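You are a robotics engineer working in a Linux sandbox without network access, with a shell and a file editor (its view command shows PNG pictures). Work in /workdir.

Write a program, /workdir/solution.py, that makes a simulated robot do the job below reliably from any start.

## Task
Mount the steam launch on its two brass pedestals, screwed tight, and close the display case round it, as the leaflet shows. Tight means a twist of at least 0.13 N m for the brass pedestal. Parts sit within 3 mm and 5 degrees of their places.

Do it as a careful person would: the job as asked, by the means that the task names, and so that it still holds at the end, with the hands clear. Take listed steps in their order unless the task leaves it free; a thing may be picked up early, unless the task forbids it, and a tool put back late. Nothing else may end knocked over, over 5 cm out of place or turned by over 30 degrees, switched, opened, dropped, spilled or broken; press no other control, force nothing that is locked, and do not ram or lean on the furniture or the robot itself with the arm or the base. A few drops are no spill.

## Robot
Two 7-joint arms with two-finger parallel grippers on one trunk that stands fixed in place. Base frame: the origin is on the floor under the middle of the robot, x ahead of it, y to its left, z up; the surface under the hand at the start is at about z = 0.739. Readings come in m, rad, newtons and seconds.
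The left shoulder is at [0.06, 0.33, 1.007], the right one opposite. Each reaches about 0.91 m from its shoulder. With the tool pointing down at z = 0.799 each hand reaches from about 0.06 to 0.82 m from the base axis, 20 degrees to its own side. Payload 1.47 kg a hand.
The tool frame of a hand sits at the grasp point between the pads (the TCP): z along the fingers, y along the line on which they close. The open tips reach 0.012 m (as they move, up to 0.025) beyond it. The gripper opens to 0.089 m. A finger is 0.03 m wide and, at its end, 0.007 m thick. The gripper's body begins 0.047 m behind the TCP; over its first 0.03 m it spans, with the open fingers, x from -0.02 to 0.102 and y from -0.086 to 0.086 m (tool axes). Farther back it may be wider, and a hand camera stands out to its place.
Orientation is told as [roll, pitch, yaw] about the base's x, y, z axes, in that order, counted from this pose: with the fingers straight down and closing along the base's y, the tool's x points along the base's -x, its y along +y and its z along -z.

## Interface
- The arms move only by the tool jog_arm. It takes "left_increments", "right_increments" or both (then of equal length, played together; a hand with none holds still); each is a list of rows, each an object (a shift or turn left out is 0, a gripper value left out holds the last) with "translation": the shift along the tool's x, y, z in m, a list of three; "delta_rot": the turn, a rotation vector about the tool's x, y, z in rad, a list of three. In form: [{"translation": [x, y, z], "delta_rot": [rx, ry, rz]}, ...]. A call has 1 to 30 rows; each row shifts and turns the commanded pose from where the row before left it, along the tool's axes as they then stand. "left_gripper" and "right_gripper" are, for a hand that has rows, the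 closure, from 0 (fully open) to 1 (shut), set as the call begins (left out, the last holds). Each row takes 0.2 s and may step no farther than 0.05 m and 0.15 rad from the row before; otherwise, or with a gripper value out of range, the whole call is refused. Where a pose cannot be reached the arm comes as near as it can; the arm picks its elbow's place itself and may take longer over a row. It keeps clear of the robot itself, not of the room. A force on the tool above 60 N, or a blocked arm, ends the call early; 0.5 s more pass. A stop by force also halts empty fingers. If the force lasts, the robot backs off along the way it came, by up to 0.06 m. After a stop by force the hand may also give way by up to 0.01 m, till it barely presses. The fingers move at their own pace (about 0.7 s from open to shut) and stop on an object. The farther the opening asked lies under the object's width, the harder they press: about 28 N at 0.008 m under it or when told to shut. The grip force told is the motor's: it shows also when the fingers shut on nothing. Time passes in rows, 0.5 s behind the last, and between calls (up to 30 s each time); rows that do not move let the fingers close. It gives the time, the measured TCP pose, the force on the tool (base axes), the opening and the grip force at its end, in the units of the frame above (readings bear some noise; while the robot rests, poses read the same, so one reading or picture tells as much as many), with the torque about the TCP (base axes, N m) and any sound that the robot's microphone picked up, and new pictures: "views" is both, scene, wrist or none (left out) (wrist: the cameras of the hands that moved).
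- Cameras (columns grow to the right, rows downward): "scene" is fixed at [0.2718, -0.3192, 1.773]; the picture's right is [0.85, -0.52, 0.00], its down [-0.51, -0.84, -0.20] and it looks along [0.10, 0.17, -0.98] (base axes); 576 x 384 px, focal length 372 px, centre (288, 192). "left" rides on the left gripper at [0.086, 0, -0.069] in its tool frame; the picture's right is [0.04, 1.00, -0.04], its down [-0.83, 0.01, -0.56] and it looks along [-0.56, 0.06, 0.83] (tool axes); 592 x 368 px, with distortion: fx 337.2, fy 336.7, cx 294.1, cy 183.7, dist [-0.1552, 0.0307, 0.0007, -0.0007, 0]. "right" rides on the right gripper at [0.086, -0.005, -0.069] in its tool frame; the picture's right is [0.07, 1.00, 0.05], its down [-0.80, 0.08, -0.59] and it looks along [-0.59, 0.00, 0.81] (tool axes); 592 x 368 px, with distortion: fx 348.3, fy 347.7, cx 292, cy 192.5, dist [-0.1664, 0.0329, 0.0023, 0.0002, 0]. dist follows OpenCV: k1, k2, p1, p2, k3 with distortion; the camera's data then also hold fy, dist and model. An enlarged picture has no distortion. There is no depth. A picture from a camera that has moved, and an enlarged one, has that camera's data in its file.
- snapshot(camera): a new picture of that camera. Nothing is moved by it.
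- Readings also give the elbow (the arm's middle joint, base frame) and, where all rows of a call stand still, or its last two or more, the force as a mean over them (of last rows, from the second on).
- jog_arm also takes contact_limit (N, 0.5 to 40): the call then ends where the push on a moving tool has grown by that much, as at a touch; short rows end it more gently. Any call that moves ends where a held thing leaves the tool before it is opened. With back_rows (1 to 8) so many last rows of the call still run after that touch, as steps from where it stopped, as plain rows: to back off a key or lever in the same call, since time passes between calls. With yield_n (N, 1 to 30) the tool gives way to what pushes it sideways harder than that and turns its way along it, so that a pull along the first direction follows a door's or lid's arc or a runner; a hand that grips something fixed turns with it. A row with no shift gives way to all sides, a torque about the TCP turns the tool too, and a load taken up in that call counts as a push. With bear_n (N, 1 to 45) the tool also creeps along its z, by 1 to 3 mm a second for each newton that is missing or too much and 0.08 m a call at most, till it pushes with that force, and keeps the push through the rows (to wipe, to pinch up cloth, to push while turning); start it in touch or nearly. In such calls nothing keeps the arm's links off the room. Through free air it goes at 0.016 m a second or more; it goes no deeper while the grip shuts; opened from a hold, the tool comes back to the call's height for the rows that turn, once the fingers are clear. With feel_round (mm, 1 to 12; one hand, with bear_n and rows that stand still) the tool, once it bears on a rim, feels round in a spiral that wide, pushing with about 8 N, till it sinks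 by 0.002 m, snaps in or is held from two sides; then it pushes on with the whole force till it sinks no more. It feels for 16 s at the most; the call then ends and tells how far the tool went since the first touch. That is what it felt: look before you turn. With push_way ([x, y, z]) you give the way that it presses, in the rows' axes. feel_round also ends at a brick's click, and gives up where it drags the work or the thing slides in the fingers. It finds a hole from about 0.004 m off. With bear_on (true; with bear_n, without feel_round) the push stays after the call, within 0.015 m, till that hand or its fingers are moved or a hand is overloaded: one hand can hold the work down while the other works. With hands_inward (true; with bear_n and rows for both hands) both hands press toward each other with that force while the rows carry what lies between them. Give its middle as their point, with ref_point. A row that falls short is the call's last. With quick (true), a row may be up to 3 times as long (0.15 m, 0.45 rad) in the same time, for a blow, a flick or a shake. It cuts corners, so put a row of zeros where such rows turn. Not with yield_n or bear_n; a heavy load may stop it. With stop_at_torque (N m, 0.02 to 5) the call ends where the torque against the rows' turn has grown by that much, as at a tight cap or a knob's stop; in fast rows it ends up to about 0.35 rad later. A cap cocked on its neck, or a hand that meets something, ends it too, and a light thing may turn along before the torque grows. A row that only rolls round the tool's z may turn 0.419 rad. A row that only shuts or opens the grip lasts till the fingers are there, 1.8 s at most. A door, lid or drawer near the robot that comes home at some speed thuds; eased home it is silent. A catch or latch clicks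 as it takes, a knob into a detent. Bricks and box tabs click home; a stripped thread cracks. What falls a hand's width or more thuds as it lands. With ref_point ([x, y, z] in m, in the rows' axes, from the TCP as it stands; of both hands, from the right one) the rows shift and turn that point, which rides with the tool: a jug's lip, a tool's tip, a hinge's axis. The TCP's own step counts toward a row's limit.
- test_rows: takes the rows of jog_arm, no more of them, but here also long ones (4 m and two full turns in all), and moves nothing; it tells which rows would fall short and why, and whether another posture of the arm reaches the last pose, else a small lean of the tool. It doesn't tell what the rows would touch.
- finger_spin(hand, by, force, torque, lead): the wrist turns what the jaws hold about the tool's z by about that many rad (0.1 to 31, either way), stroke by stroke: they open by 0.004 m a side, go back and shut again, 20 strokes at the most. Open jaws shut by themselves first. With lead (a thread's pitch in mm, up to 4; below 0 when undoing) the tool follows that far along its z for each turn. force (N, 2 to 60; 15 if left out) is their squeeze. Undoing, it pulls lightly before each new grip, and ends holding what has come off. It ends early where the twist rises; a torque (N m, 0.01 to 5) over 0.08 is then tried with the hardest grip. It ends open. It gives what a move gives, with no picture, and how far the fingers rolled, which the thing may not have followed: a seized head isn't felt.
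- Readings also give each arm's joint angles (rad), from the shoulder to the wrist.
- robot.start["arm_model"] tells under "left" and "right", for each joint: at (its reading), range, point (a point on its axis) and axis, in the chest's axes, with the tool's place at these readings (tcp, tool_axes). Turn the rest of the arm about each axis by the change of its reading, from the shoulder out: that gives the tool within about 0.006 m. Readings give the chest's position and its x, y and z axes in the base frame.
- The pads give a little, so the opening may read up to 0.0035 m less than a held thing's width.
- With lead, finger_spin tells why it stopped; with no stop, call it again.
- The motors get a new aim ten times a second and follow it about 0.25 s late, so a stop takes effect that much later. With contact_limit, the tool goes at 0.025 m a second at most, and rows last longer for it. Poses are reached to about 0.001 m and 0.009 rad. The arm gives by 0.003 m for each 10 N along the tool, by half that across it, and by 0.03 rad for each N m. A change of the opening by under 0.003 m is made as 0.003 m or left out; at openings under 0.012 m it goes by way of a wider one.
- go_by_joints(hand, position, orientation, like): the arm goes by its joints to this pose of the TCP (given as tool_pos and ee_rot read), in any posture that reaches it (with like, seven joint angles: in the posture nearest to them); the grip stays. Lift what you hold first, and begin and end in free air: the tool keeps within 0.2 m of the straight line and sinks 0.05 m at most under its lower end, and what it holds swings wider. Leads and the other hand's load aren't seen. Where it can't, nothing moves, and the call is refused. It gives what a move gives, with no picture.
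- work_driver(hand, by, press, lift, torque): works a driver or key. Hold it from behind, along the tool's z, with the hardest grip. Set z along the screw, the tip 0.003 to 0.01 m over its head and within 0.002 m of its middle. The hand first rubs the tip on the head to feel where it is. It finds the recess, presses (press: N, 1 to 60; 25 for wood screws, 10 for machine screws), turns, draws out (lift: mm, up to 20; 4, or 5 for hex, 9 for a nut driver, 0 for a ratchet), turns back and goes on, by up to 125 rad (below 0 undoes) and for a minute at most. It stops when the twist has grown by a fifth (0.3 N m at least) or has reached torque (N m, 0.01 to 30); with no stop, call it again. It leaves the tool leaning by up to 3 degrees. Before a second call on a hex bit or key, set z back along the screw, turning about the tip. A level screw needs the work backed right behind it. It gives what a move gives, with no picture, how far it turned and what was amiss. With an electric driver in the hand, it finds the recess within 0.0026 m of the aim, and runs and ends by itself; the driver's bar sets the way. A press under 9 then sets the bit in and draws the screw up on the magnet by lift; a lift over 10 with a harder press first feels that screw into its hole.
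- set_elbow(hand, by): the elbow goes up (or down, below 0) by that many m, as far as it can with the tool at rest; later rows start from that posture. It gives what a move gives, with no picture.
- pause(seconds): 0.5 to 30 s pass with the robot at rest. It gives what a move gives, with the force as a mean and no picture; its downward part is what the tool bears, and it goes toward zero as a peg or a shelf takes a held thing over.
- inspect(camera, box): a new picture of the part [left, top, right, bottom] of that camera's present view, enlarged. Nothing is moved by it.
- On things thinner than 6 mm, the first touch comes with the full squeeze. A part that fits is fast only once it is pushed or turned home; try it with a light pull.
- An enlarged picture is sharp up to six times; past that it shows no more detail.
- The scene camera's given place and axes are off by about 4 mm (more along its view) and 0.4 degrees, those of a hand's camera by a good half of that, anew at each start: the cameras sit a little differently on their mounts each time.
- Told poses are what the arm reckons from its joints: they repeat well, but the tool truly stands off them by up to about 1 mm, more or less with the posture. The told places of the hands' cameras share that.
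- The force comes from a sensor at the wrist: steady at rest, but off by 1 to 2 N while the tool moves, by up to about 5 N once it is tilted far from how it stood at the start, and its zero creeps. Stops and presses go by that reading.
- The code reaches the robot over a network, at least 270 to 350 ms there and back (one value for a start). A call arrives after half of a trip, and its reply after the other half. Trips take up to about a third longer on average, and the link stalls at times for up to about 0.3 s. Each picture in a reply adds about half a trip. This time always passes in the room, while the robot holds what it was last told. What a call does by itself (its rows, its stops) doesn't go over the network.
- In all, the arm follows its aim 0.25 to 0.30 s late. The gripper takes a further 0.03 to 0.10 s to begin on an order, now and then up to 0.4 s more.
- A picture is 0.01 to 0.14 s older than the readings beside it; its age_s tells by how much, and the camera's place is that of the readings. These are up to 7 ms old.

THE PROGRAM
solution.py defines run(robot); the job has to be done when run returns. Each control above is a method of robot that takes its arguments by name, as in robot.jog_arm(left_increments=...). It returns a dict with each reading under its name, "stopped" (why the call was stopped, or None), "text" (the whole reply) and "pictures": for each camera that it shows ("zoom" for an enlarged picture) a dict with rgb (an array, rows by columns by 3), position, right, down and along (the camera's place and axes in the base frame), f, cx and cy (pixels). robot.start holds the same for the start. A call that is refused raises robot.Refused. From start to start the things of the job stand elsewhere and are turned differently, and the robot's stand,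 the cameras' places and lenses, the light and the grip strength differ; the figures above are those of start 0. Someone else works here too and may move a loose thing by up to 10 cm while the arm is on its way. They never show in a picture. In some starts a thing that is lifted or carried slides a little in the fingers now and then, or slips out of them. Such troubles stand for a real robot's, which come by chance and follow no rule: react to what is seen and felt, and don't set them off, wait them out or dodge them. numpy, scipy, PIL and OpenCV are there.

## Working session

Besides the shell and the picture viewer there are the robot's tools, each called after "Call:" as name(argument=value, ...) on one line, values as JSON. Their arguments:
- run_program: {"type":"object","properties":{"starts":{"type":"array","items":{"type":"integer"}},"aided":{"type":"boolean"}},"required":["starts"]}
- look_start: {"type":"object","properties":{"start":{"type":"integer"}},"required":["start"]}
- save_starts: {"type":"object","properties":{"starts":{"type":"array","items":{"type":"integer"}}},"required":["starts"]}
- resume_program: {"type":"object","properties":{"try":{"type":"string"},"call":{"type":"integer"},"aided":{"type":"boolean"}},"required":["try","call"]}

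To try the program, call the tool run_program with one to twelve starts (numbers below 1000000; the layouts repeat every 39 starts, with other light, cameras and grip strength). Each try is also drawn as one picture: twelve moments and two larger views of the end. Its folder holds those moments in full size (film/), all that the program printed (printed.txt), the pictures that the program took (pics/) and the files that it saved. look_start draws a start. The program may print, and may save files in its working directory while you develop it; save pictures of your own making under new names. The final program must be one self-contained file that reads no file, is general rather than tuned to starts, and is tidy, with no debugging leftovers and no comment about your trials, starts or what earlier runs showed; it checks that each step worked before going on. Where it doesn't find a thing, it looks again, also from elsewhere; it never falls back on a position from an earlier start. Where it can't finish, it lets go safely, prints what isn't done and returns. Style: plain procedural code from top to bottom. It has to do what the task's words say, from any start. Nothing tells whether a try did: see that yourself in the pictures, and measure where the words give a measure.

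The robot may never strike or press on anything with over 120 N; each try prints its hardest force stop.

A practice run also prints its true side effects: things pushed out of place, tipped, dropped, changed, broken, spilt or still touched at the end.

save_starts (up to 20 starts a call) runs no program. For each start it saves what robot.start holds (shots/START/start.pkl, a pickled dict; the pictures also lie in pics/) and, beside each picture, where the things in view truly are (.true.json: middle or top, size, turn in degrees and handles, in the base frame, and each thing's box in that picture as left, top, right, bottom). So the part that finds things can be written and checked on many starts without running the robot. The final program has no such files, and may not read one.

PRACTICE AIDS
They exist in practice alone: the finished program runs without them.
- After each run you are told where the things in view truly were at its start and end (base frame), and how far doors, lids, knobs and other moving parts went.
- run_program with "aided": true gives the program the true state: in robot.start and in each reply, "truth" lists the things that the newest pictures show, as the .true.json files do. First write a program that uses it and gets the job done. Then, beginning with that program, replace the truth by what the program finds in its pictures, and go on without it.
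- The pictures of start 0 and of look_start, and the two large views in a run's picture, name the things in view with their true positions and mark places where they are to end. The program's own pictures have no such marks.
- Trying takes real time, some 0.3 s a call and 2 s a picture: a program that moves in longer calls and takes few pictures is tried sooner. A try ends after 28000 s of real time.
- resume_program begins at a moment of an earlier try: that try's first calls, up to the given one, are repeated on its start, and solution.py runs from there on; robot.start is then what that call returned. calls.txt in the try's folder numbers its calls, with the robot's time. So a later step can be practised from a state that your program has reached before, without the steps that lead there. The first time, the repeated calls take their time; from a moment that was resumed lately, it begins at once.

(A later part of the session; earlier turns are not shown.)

```bash
cd /workdir/dev && sed -n 1,700p /tmp/final.py
```

```text
"""Mount the steam launch on its pedestals and close the display case round it."""
from contextlib import suppress
from itertools import permutations, product

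import cv2
import numpy as np
from scipy import ndimage
from scipy.spatial import ConvexHull
from scipy.spatial.distance import cdist
from scipy.spatial.transform import Rotation

MM = 0.001
X, Y, Z = np.eye(3)
HANDS = ("left", "right")
TOOL_DOWN = np.diag([-1.0, 1.0, -1.0])
FULL_OPENING = 0.0888
TABLE_HEIGHT = 0.739
ATTEMPTS = 14
CHANCE = np.random.default_rng(1)

# All that the program has learnt so far: readings, aims, camera corrections and the things found.
known = {}


class Trouble(Exception):
    """A step did not work out."""


# ---------------------------------------------------------------- geometry

def unit(v):
    v = np.asarray(v, float)
    return v / np.maximum(np.linalg.norm(v, axis=-1, keepdims=True), 1e-12)


def pose(rotation, position):
    out = np.zeros(np.shape(position)[:-1] + (4, 4))
    out[..., :3, :3], out[..., :3, 3], out[..., 3, 3] = rotation, position, 1
    return out


def shift(v):
    return pose(np.eye(3), v)


def raised(frame, height, up=Z):
    return shift(height * up) @ frame


def over(frame, other_frame, up=Z):
    return (frame - other_frame)[:3, 3] @ up


def turn(vector):
    return pose(cv2.Rodrigues(np.array(vector, float))[0], (0, 0, 0))


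def turn_about(point, vector):
    return shift(point) @ turn(vector) @ shift(-np.asarray(point))


def nudge(values):
    """Poses from rows of a shift and a rotation vector."""
    values = np.array(values, float)
    rotations = Rotation.from_rotvec(values[..., 3:].reshape(-1, 3)).as_matrix()
    return pose(rotations.reshape(values.shape[:-1] + (3, 3)), values[..., :3])


def inverse(frame):
    return pose(frame[:3, :3].T, -frame[:3, :3].T @ frame[:3, 3])


def carry(frame, points):
    return np.asarray(points) @ frame[:3, :3].T + frame[:3, 3]


def turn_of(frame):
    return Rotation.from_matrix(frame[:3, :3]).as_rotvec()


def heading(v):
    return np.arctan2(v[1], v[0])


def level(angle):
    return np.array([np.cos(angle), np.sin(angle), 0.0])


def wrap(angle):
    return (angle + np.pi) % (2 * np.pi) - np.pi


def angle_between(a, b):
    return np.arctan2(np.linalg.norm(np.cross(a, b)), np.dot(a, b))


def apart(a, b):
    """Distance and angle between two poses."""
    return np.linalg.norm(a[:3, 3] - b[:3, 3]), np.linalg.norm(turn_of(inverse(a) @ b))


def between(a, b, share):
    out = a @ turn(share * turn_of(inverse(a) @ b))
    out[:3, 3] += share * (b[:3, 3] - a[:3, 3])
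    return out


# ---------------------------------------------------------------- the arms

def measure_arm(start, hand):
    """The arm's joints, tool and link lengths with all joints at zero, in the base frame."""
    model = start["arm_model"][hand]
    moved = shift(start["chest position"])
    points, axes = [], []
    for point, axis, at in zip(model["point"], model["axis"], model["at"]):
        points.append(carry(moved, point))
        axes.append(moved[:3, :3] @ unit(axis))
        moved = moved @ turn_about(point, -at * unit(axis))
    tool = moved @ pose(Rotation.from_matrix(np.transpose(model["tool_axes"])).as_matrix(), model["tcp"])
    return {"points": np.array(points), "axes": np.array(axes), "tool": tool, "range": np.array(model["range"]),
            "upper": points[3] - points[1], "fore": points[5] - points[3], "wrist": tool[:3, 3] - points[5]}


def arm_at(hand, joints):
    """Elbow, wrist and tool pose at these joint angles."""
    arm = known["arm"][hand]
    moved, places = np.eye(4), []
    for point, axis, angle in zip(arm["points"], arm["axes"], joints):
        places.append(carry(moved, point))
        moved = moved @ turn_about(point, angle * axis)
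    return places[3], places[5], moved @ arm["tool"]


def postures(hand, tools):
    """For each tool pose, with the elbow up: joint angles, reach to spare, elbow and wrist."""
    arm = known["arm"][hand]
    tools = np.reshape(tools, (-1, 4, 4))
    shoulder = arm["points"][1]
    upper, fore = np.linalg.norm(arm["upper"]), np.linalg.norm(arm["fore"])
    upper_lean, fore_lean = (np.arctan2(arm[link][0], arm[link][2]) for link in ("upper", "fore"))
    along = tools[:, :3, 2]
    heel = tools[:, :3, 3] - arm["wrist"][2] * along - shoulder
    forearm = unit(heel * (1, 1, 0))
    for _ in range(10):
        hinge = unit(np.cross(forearm, along))
        inward = np.cross(hinge, along)
        wrist = heel - arm["wrist"][0] * inward
        span = np.linalg.norm(wrist, axis=1)
        outward = unit(wrist * (1, 1, 0))
        slope = np.arccos(wrist[:, 2] / span)
        upper_slope = slope - np.arccos(np.clip((upper ** 2 + span ** 2 - fore ** 2) / (2 * upper * span), -1, 1))
        fore_slope = slope + np.arccos(np.clip((fore ** 2 + span ** 2 - upper ** 2) / (2 * fore * span), -1, 1))
        pitch = (fore_slope - fore_lean)[:, None]
        forearm = np.sin(pitch) * outward + np.cos(pitch) * Z
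    side = np.cross(Z, outward)

    def signed(a, b, axis):
        return np.arctan2(np.sum(np.cross(a, b) * axis, 1), np.sum(a * b, 1))

    joints = np.stack([np.arctan2(outward[:, 1], outward[:, 0]), upper_slope - upper_lean, 0 * span,
                       pitch[:, 0] - upper_slope + upper_lean, signed(side, hinge, forearm),
                       signed(forearm, along, hinge), signed(-inward, tools[:, :3, 0], along)], 1)
    joints *= np.sign(arm["axes"].sum(1))
    elbow = upper * (np.sin(upper_slope)[:, None] * outward + np.cos(upper_slope)[:, None] * Z)
    return joints, upper + fore - span, elbow + shoulder, wrist + shoulder


def act(control, **arguments):
    """Call one of the robot's controls and keep track of what is held and mounted."""
    reply = getattr(known["robot"], control)(**arguments)
    known["reading"].update(reply)
    for name, seat in known["mounted"].items():
        known["at"][name] = known["at"]["base"] @ seat
    for hand, (name, grip) in known["held"].items():
        known["at"][name] = tool_pose(hand) @ grip
        if opening(hand) < 0.4 * known["width"]:
            known.update(held={}, aim={arm: tool_pose(arm) for arm in HANDS})
            known["lost"].add(name)
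            raise Trouble(f"the {name} slipped out of the fingers")
    return reply


def tool_pose(hand):
    reading = known["reading"]
    return pose(Rotation.from_euler("xyz", reading[hand + "_ee_rot"]).as_matrix() @ TOOL_DOWN,
                reading[hand + "_tool_pos"])


def shoulder_of(hand):
    return known["arm"][hand]["points"][1]


def joints_of(hand):
    return np.array(known["reading"][hand + "_joint angles"])


def opening(hand):
    return known["reading"][hand + "_grip_width"]


def force(hand):
    return np.array(known["reading"][hand + "_contact_force"])


def twist(hand):
    return known["reading"][hand + "_wrist_torque"][2]


def follow(hand, path, width=None, **options):
    """Send one row for each pose of the path. True if nothing stopped it."""
    if width is not None:
        options[hand + "_gripper"] = float(np.clip(1 - width / FULL_OPENING, 0, 1))
    for first in range(0, len(path), 30):
        rows = []
        for goal in path[first:first + 30]:
            step = inverse(known["aim"][hand]) @ goal
            rows.append({"translation": step[:3, 3].round(7).tolist(), "delta_rot": turn_of(step).round(7).tolist()})
            known["aim"][hand] = goal
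        reply = act("jog_arm", **{hand + "_increments": rows}, **options)
        if reply["stopped"] or "out of reach" in reply["text"]:
            known["aim"][hand] = tool_pose(hand)
            return False
    return True


def line(a, b, step=0.04, swing=0.13):
    distance, angle = apart(a, b)
    count = max(1, int(np.ceil(max(distance / step, angle / swing))))
    return [between(a, b, (i + 1) / count) for i in range(count)]


def move(hand, goal, step=0.04, swing=0.13, **options):
    return follow(hand, line(known["aim"][hand], goal, step, swing), **options)


def steady(hand, share):
    """The motors move in small steps, so a single reading tells only roughly where the tool is aimed."""
    known["aim"][hand] = between(known["aim"][hand], tool_pose(hand), share)


def glide(hand, goal, step=0.03):
    """Go straight to a goal in free air."""
    if not move(hand, goal, step):
        raise Trouble(f"the {hand} hand was stopped on its way")
    steady(hand, 0.4)


def lift(hand, height, step=0.012, up=Z):
    return move(hand, raised(known["aim"][hand], height, up), step)


def press(hand, newtons, idle, most=0.012, up=Z):
    """Push down, by the most at most, till the upward force is that much over its idle reading. True if it is."""
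    start = known["aim"][hand]
    while (missing := newtons - force(hand) @ up + idle) > 0 and over(start, known["aim"][hand], up) < most:
        if not lift(hand, -np.clip(0.4 * missing, 1.2, 3) * MM, 0.0015, up):
            raise Trouble(f"the {hand} hand could not press on")
    return missing <= 0


def lower(hand, depth, newtons, step=0.004, up=Z):
    """Go straight down by the depth or till the tool rests on something. True if it went all the way.

    On a slanting or level way, the tool rides up on what it brushes.
    """
    idle, goal = force(hand) @ up, raised(known["aim"][hand], -depth, up)
    while over(known["aim"][hand], goal, up) > 0 and not move(hand, goal, step, contact_limit=newtons):
        if "row's line" not in known["reading"]["text"]:
            raise Trouble(f"the {hand} hand was stopped on its way down")
        touch = tool_pose(hand)
        goal = raised(goal, max(0, over(touch, goal) - over(touch, goal, up) * up[2]))
        known["aim"][hand] = pose(touch[:3, :3], goal[:3, 3] + over(touch, goal, up) * up)
        if press(hand, newtons, idle, (1.5 + 0.4 * newtons) * MM, up) or over(touch, tool_pose(hand), up) < MM:
            return False
    return True


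def relieve(hand):
    """Stop pushing down."""
    if (give := over(tool_pose(hand), known["aim"][hand])) > MM:
        lift(hand, give)


def set_fingers(hand, width):
    follow(hand, [known["aim"][hand]] * 2, width)


def camera_pose(picture):
    axes = np.transpose([picture["right"], picture["down"], picture["along"]])
    return pose(Rotation.from_matrix(axes).as_matrix(), picture["position"])


def wake(robot):
    start = robot.start
    known.clear()
    known.update(robot=robot, reading=dict(start), lens=start["pictures"], size=1.01, leaflet=0, pushed=np.eye(4),
                 at={}, held={}, taken={}, mounted={}, lost=set(), felt={}, parked={}, tried=[], failed=[],
                 fix={camera: np.zeros(7) for camera in start["pictures"]},
                 arm={hand: measure_arm(start, hand) for hand in HANDS})
    known["aim"] = {hand: tool_pose(hand) for hand in HANDS}
    known["mount"] = {hand: inverse(tool_pose(hand)) @ camera_pose(start["pictures"][hand]) for hand in HANDS}


# ---------------------------------------------------------------- shapes

def hull_planes(points):
    return np.unique(ConvexHull(np.reshape(points, (-1, 3))).equations.round(7), axis=0)


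def loft(rings, paint, convex=True):
    """A solid through anticlockwise rings of points (mm): its edges, faces and convex pieces."""
    rings = np.array(rings, float) * MM
    ahead = np.roll(rings, -1, 1)
    areas = np.cross(ahead[1:] - rings[:-1], rings[1:] - ahead[:-1]) / 2
    sides = unit(areas)
    caps = [unit(np.cross(rings[i], ahead[i]).sum(0)) * np.ones_like(rings[:1]) for i in (0, -1)]
    faces = np.concatenate([-caps[0], sides, caps[1]])
    round_edges = np.stack([rings, ahead, faces[1:], faces[:-1]], 2).reshape(-1, 4, 3)
    up_edges = np.stack([rings[:-1], rings[1:], np.roll(sides, 1, 1), sides], 2).reshape(-1, 4, 3)
    pieces = [rings] if convex else [rings[i:i + 2] for i in range(len(rings) - 1)]
    return {"rings": rings, "edges": np.concatenate([round_edges, up_edges]), "paint": paint,
            "pieces": [hull_planes(piece) for piece in pieces]}


def prism(outline, low, high, paint):
    outline = np.array(outline, float)
    if cv2.contourArea(outline.astype(np.float32), True) < 0:
        outline = outline[::-1]
    return loft([[(x, y, z) for x, y in outline] for z in (low, high)], paint)


def block(xs, ys, zs, paint):
    return prism([(xs[0], ys[0]), (xs[1], ys[0]), (xs[1], ys[1]), (xs[0], ys[1])], *zs, paint)


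def slab(half_length, half_width, low, high, paint):
    return block((-half_length, half_length), (-half_width, half_width), (low, high), paint)


def turned(x, profile, paint, sides=24, convex=True):
    """A solid of revolution about an upright axis at x; the profile lists (radius, height)."""
    angles = (np.arange(sides) + 0.5) * 2 * np.pi / sides
    return loft([[(x + r * np.cos(a), r * np.sin(a), z) for a in angles] for r, z in profile], paint, convex)


def hidden(eye, points, pieces):
    """Which points lie behind or within one of the convex pieces, as seen from the eye."""
    out = np.zeros(len(points), bool)
    for planes in pieces:
        at_eye = planes[:, :3] @ eye + planes[:, 3] + 0.05 * MM
        slope = (points - eye) @ planes[:, :3].T
        share = -at_eye / np.where(slope == 0, 1e-12, slope)
        enters = np.where(slope < 0, share, 0).max(1)
        leaves = np.where(slope >= 0, share, 1).min(1)
        out |= np.maximum(enters, 0) < np.minimum(leaves, 1)
    return out


def tip_length(width):
    """How far the finger tips reach beyond the TCP at this opening."""
    return np.sqrt(0.055 ** 2 - (width / 2 - 0.009) ** 2) - 0.0297


def finger_corners(width):
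    """The corners of each finger, a little oversize, in the tool's frame."""
    gap, tip = width / 2 / MM - 1.5, tip_length(width) / MM + 2
    return MM * np.array([[(x, side * (gap + y), tip - z) for x in (-18, 18) for y, z in
                           ((0, 0), (10, 0), (22, 25), (48, 55), (48, 80), (0, 80))] for side in (-1, 1)])


# The kit's parts in mm at nominal size; known["size"] scales them all alike.
# Base: x along its length, name plate toward -y. Launch: x toward the bow. z is up and 0 at the bottom.
FLOOR, POST_TOP, POST_X, POST_Y, STUD_X, STUD_TOP = 20.8, 132.7, 127.06, 49.32, 42.6, 30.2
FOOT_RADIUS, FOOT_HEIGHT, PEDESTAL_HEIGHT = 12.35, 10.5, 30.45
KEEL, DECK, BEAM, ROOF, FUNNEL_X = 13.5, 41.2, 45.0, 57.7, 9.45
PANE_LENGTH, PANE_HEIGHT, PANE_THICKNESS = {"short pane": 89.95, "long pane": 245.4}, 110.9, 2.88
LID_TOP, LID_REBATE, KNOB_RADIUS, KNOB_TOP = 11.2, 6.5, 10.4, 31.3
BOARD_THICKNESS, RACK_DEPTH = 11.5, 16.8
PITCH, FLAT = 0.8 * MM, np.pi / 6
PEDESTALS = {"pedestal 1": 1, "pedestal 2": -1}
RACK = {"long pane 1": (20, 282.2, 3.7), "long pane 2": (20, 316, 3.7),
        "short pane 1": (85.5, 202.5, 3.7), "short pane 2": (85.5, 236.3, 3.7)}
PARTS = (*PEDESTALS, "launch", *RACK, "lid")
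WALL, LEAFLET = 630, 170


def base_shape():
    half, groove, back = 7.63, 1.67, 3.83
    post = [(half, half), (-half, half), (-half, groove), (-back, groove), (-back, -groove), (-half, -groove),
            (-half, -half), (-groove, -half), (-groove, -back), (groove, -back), (groove, -half), (half, -half)]
    return ([slab(144, 66.3, 0, 8.4, "mahogany"), slab(138.6, 60.6, 8.4, FLOOR, "mahogany")]
            + [prism([(i * (POST_X + x), j * (POST_Y + y)) for x, y in post], FLOOR, POST_TOP, "mahogany")
               for i in (-1, 1) for j in (-1, 1)]
            + [turned(i * STUD_X, [(2.4, FLOOR), (2.4, STUD_TOP - 1.4), (1.45, STUD_TOP)], "steel", 16)
               for i in (-1, 1)])


def pedestal_shape():
    neck = [(8.55, 11.45), (5.68, 15.25), (5.12, 21), (6.17, 25.8), (7.6, 27.5), (7.6, PEDESTAL_HEIGHT)]
    return [turned(0, [(FOOT_RADIUS, 0), (FOOT_RADIUS, FOOT_HEIGHT), (11.4, 11.45)], "brass", 12),
            turned(0, neck, "brass", convex=False),
            turned(0, [(3.8, PEDESTAL_HEIGHT - 1), (3.8, PEDESTAL_HEIGHT)], "brass", 16),
            turned(0, [(2.8, 0), (2.8, 1)], "brass", 16)]


def launch_shape():
    along = [-1, -.98, -.93, -.84, -.72, -.55, -.3, 0, .25, .45, .62, .78, .9, .97, 1]
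    breadth = [1.7, 6.4, 11.3, 15.65, 18.9, 21.3, 22.4, 22.5, 22.1, 20.65, 17.9, 13.5, 8.35, 3.6, 0.3]
    along, breadth = np.r_[along, along[::-1]], np.r_[np.negative(breadth), breadth[::-1]]
    lines = [np.c_[along * np.where(along < 0, stern, bow), breadth * share, np.full(len(along), z)]
             for stern, bow, share, z in ((73, 82, 0.2, 15.9), (80, 88, 0.62, 20), (87.9, 91.9, 0.86, 27.3),
                                          (95.2, 95.2, 1, DECK))]
    return [loft(lines[:3], "green"), dict(loft(lines[2:], "white"), top="deck"),
            block((-75.8, 79.4), (-3.2, 3.2), (KEEL, 17), "green"),
            block((-62.3, -17.3), (-12.9, 12.9), (DECK, 56.1), "cabin"),
            block((-64.3, -15.25), (-14.45, 14.45), (56.1, ROOF), "white"),
            block((-9, 26.15), (-8.1, 8.1), (DECK, 48.1), "white"),
            block((45.55, 60.4), (-7.25, 7.25), (DECK, 44.4), "mahogany"),
            turned(FUNNEL_X, [(4.8, 48.1), (4.8, 73), (6.2, 76.8)], "brass", 16, convex=False),
            turned(77.8, [(2, DECK), (2, 47.3)], "brass", 8),
            *(turned(i * STUD_X, [(0.6, 0), (1.6, 2.5), (1.6, KEEL)], "brass", 8) for i in (-1, 1))]


def lid_shape():
    knob = [(8.3, LID_TOP), (8.3, 13), (4, 15.5), (4, 21), (KNOB_RADIUS, 22.6), (KNOB_RADIUS, 29.8), (8.9, KNOB_TOP)]
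    bars = [block((-140.2, 140.2), (i * 43.4, i * 62.5), (0, LID_TOP), "mahogany") for i in (-1, 1)]
    bars += [block(xs, (-62.5, 62.5), (0, LID_TOP), "mahogany")
             for xs in ((-140.2, -121.2), (-11.4, 11.4), (121.2, 140.2))]
    return [dict(slab(140.2, 62.5, 0, LID_TOP, "mahogany"), pieces=[bar["pieces"][0] for bar in bars]),
            turned(0, knob, "brass", convex=False),
            *(block((i * 11.4, i * 121.2), (-43.4, 43.4), (LID_TOP - 0.1, LID_TOP + 0.1), "window") for i in (-1, 1))]


def board_shape():
    """The felt with the launch's cradle and the three blocks of the rack."""
    blocks = [((-97.5, -75), (0, 112)), ((-69, -47), (275, 323)), ((86, 106), (275, 323)), ((58, 114), (195, 244))]
    return [slab(156.4, 369.5, -BOARD_THICKNESS, 0, "felt"), *(block(xs, ys, (0, 20.5), "oak") for xs, ys in blocks)]


def surroundings_shape():
    """Round the board: the table, the space in which the laundry may stand, the wall and the leaflet's space."""
    leaflet = [[(x, -340, z), (480, -340, z), (480, 340, z), (x, 340, z)] for x, z in ((LEAFLET, -12), (275, 260))]
    return [block((-260, 900), (-900, 900), (-60, -BOARD_THICKNESS), "table"),
            block((-100, 600), (395, 900), (-12, 90), "white"),
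            block((-1000, 900), (-900, -WALL), (-60, 1200), "wall"), loft(leaflet, "white")]


SURROUNDINGS = surroundings_shape()
SHAPES = {"base": base_shape(), "pedestal": pedestal_shape(), "launch": launch_shape(), "lid": lid_shape(),
          "board": board_shape(),
          **{kind + part: [slab(length / 2, PANE_THICKNESS / 2, low, PANE_HEIGHT, "glass")]
             for kind, length in PANE_LENGTH.items() for part, low in (("", 0), (" rim", PANE_HEIGHT - 0.01))}}


def kind_of(name):
    return name.rstrip(" 12")


def shape_of(name):
    return SHAPES[kind_of(name)]


def corners_of(name):
    return np.concatenate([solid["rings"].reshape(-1, 3) for solid in shape_of(name)]) * known["size"]


def sized(millimetres):
    return np.asarray(millimetres, float) * MM * known["size"]


def spot(frame, millimetres):
    """A point of a part, given in its nominal mm, in the base frame."""
    return carry(frame, sized(millimetres))


def place(frame, points):
    """Points of a shape, at the parts' present size, in the base frame."""
    return carry(frame, np.asarray(points) * known["size"])


def middle_of(name):
    corners = corners_of(name)
    return carry(known["at"][name], (corners.min(0) + corners.max(0)) / 2)


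def things_but(*names, view=None):
    """Shapes and frames of the other things; with a view, what was held is where it was then."""
    frames = {**known["at"], **(view or {}).get("held", {})}
    return [(shape_of(name), frame) for name, frame in frames.items() if name not in names]


def clutter(name):
    """All that stands on the felt, but for this part."""
    return things_but(name, "board") + [(SHAPES["board"][1:], known["at"]["board"])]


def table_frame():
    """Where the board lay at first."""
    return inverse(known["pushed"]) @ known["at"]["board"]


def surroundings():
    """The leaflet's space begins farther back once a part has been found lying in it."""
    return [(SURROUNDINGS[:-1], table_frame()), (SURROUNDINGS[-1:], table_frame() @ shift(known["leaflet"] * X))]


def in_base(x, y, z, yaw=0.0):
    return known["at"]["base"] @ shift(sized((x, y, z))) @ turn(yaw * Z)


def launch_goal():
    return in_base(0, 0, FLOOR + PEDESTAL_HEIGHT - KEEL)


def lid_goals():
    return [in_base(0, 0, POST_TOP - LID_REBATE, yaw) for yaw in (0, np.pi)]


def rack_slot(name):
    return known["at"]["board"] @ shift(sized(RACK[name]))


def rack_frames(name):
    """The ways in which a pane can stand in its slot of the rack; a short one also stands on its side."""
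    half, height = sized((PANE_LENGTH[kind_of(name)] / 2, PANE_HEIGHT))
    on_side = [shift(half * Z) @ turn(side * np.pi / 2 * Y) @ shift(-height / 2 * Z) for side in (-1, 1)]
    return [rack_slot(name) @ turn(yaw * Z) @ way for way in [np.eye(4)] + on_side * ("short" in name)
            for yaw in (0, np.pi)]


def racked(name):
    slot = inverse(rack_slot(name))
    return abs(carry(slot, middle_of(name))[1]) < 0.005 and abs((slot @ known["at"][name])[1, 1]) > np.cos(0.06)


def slot_frames(name, sides=(-1, 1)):
    """For each of the case's sides, the two ways round in which a pane can stand there."""
    if "short" in name:
        return [in_base(side * POST_X, 0, FLOOR, yaw) for side in sides for yaw in (np.pi / 2, -np.pi / 2)]
    return [in_base(0, side * POST_Y, FLOOR, yaw) for side in sides for yaw in (0, np.pi)]


def sits_at(name, goal):
    return np.all(np.less(apart(goal, known["at"][name]), (0.0028, 0.05)))


def slots_of(name):
    """The side of the case in whose grooves a pane stands, as a list: empty if there is none."""
    return [side for side in (-1, 1) if any(sits_at(name, frame) for frame in slot_frames(name, [side]))]


def twin_of(name):
    return next(part for part in PARTS if part != name and kind_of(part) == kind_of(name))


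def free_sides(name):
    return [side for side in (-1, 1) if side not in slots_of(twin_of(name))]


# ---------------------------------------------------------------- cameras

def as_view(picture, camera):
    view = {"rgb": picture["rgb"], "camera": camera, "told": camera_pose(picture),
            "focal": np.array([picture["f"], picture.get("fy", picture["f"])]),
            "centre": np.array([picture["cx"], picture["cy"]]) - 0.5, "dist": picture.get("dist"),
            "held": {name: known["at"][name] for name, _ in known["held"].values()}}
    if camera in HANDS:
        view.update(tool=view["told"] @ inverse(known["mount"][camera]), width=opening(camera))
    return view


def eye_of(view):
    return view["told"] @ nudge(known["fix"][view["camera"]][:6])


def focal_of(view):
    return view["focal"] * (1 + known["fix"][view["camera"]][6])


def through_lens(view, local):
    """Pixels of points that are given in the camera's frame."""
    flat = local[..., :2] / np.maximum(local[..., 2:], 0.01)
    if view["dist"] is not None:
        k1, k2, p1, p2 = view["dist"][:4]
        x, y = flat[..., 0], flat[..., 1]
        r2 = np.minimum(x * x + y * y, 4)
        radial = 1 + k1 * r2 + k2 * r2 * r2
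        flat = np.stack([x * radial + 2 * p1 * x * y + p2 * (r2 + 2 * x * x),
                         y * radial + p1 * (r2 + 2 * y * y) + 2 * p2 * x * y], -1)
    return np.where(local[..., 2:] > 0.01, flat * focal_of(view) + view["centre"], -1e4)


def project(view, points):
    return through_lens(view, carry(inverse(eye_of(view)), points))


def rays(view, pixels):
    flat = (np.reshape(pixels, (-1, 2)) - view["centre"]) / focal_of(view)
    if view["dist"] is not None:
        flat = cv2.undistortPointsIter(flat[:, None], np.eye(3), np.array(view["dist"], float), None, None,
                                       (cv2.TERM_CRITERIA_COUNT, 30, 0))[:, 0]
    return unit(np.c_[flat, np.ones(len(flat))]) @ eye_of(view)[:3, :3].T


def in_frame(view, pixels, margin=2):
    height, width = view["rgb"].shape[:2]
    return np.all((pixels >= margin) & (pixels <= np.array([width, height]) - 1 - margin), -1)


def sample(image, pixels):
    flat = np.reshape(pixels, (-1, pixels.shape[-2], 2)).astype(np.float32)
    parts = [cv2.remap(image, flat[i:i + 30000], None, cv2.INTER_LINEAR, borderMode=cv2.BORDER_REPLICATE)
             for i in range(0, len(flat), 30000)]
    return np.concatenate(parts).reshape(pixels.shape[:-1] + image.shape[2:])


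def behind_fingers(view, points):
    if "tool" not in view:
        return np.zeros(len(points), bool)
    if "fingers" not in view:
        view["fingers"] = [hull_planes(finger) for finger in finger_corners(view["width"])]
    to_tool = inverse(view["tool"])
    return hidden(carry(to_tool, eye_of(view)[:3, 3]), carry(to_tool, points), view["fingers"])


def foreseen_view(camera):
    """The camera's present view, without a new picture."""
    view = as_view(known["lens"][camera], camera)
    if camera in HANDS:
        view.update(tool=tool_pose(camera), told=tool_pose(camera) @ known["mount"][camera])
    return view


def snapshot(camera):
    return as_view(act("snapshot", camera=camera)["pictures"][camera], camera)


def close_up(camera, points, margin=0.01):
    """An enlarged picture of the points with a margin (m) round them."""
    view = foreseen_view(camera)
    points = np.reshape(points, (-1, 3))
    pixels = project(view, points)
    size = np.array(view["rgb"].shape[1::-1])
    border = margin * view["focal"][0] / np.linalg.norm(points - view["told"][:3, 3], axis=1).min()
    low, high = np.clip(pixels.min(0) - border, 0, size), np.clip(pixels.max(0) + border, 0, size)
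    half = np.maximum((high - low) / 2, size / 14)
    middle = np.clip((low + high) / 2, half, size - half)
    box = [int(round(edge)) for edge in (*(middle - half), *(middle + half))]
    return as_view(act("inspect", camera=camera, box=box)["pictures"]["zoom"], camera)


# ---------------------------------------------------------------- finding things by their colours

# Mean and spread of each paint's redness, yellowness and brightness, counted from the board's felt.
PAINTS = {"felt": ((0, 0, 0), (0.025, 0.025, 0.18)), "mahogany": ((0.46, 0.12, -0.2), (0.13, 0.12, 0.3)),
          "brass": ((0.08, 0.78, 0.25), (0.08, 0.22, 0.4)), "oak": ((0.24, 0.32, 0.2), (0.05, 0.1, 0.3)),
          "deck": ((0.21, 0.24, 0.38), (0.035, 0.08, 0.2)), "white": ((0.14, 0, 0.55), (0.03, 0.04, 0.3)),
          "green": ((-0.22, 0.06, -0.5), (0.13, 0.08, 0.3)), "cabin": ((0.3, 0.1, -0.65), (0.15, 0.15, 0.3)),
          "brass that mirrors wood": ((0.32, 0.68, -0.1), (0.16, 0.17, 0.45))}


def skin_of(shape, count=900):
    """Points spread evenly over the shape's outside, with their normals and paints."""
    corners, paints = [], []
    for solid in shape:
        rings, ahead = solid["rings"], np.roll(solid["rings"], -1, 1)
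        middles = rings.mean(1, keepdims=True) + 0 * rings
        for paint, facets in ((solid["paint"], (rings[:-1], ahead[:-1], ahead[1:])),
                              (solid["paint"], (rings[:-1], ahead[1:], rings[1:])),
                              (solid["paint"], (middles[0], ahead[0], rings[0])),
                              (solid.get("top", solid["paint"]), (middles[-1], rings[-1], ahead[-1]))):
            corners.append(np.stack(facets, -2).reshape(-1, 3, 3))
            paints += [paint] * len(corners[-1])
    corners = np.concatenate(corners)
    areas = np.cross(corners[:, 1] - corners[:, 0], corners[:, 2] - corners[:, 0])
    sizes = np.linalg.norm(areas, axis=1)
    which = CHANCE.choice(len(sizes), count, p=sizes / sizes.sum())
    points = np.einsum("nc,nck->nk", CHANCE.dirichlet((1, 1, 1), count), corners[which])
    normals = unit(areas[which])
    bare = np.all([((points + 0.03 * MM * normals) @ piece[:, :3].T + piece[:, 3]).max(1) > 0
                   for solid in shape for piece in solid["pieces"]], 0)
    return points[bare], normals[bare], np.array(paints)[which][bare]


SKINS = {kind: skin_of(shape) for kind, shape in SHAPES.items()}


def tints(view):
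    """Redness, yellowness and brightness of each pixel, counted from the felt's: the greenest broad colour."""
    red, green, blue = np.moveaxis(np.log(cv2.GaussianBlur(view["rgb"].astype(np.float32), (0, 0), 0.7) + 6), -1, 0)
    tint = np.stack([red - green - 0.3 * (green - blue), green - blue, (red + green) / 2], -1)
    some = tint[::3, ::3].reshape(-1, 3)
    enough = len(some) // 25
    felt = known["felt"].get(view["camera"], (-0.14, 0.11, 4.45))
    some = some[np.all(np.abs(some - felt) < (0.1 if view["camera"] in known["felt"] else 0.2, 0.22, 0.4), 1)]
    if len(some) > enough:
        felt = np.median(some[np.argsort(some[:, 0])[enough // 2:enough * 3]], 0)
        for _ in range(5):
            nearest = np.argsort(np.abs((some - felt) / (1, 2, 15)).max(1))
            felt = np.median(some[nearest[:max(enough, len(some) // 3)]], 0)
```

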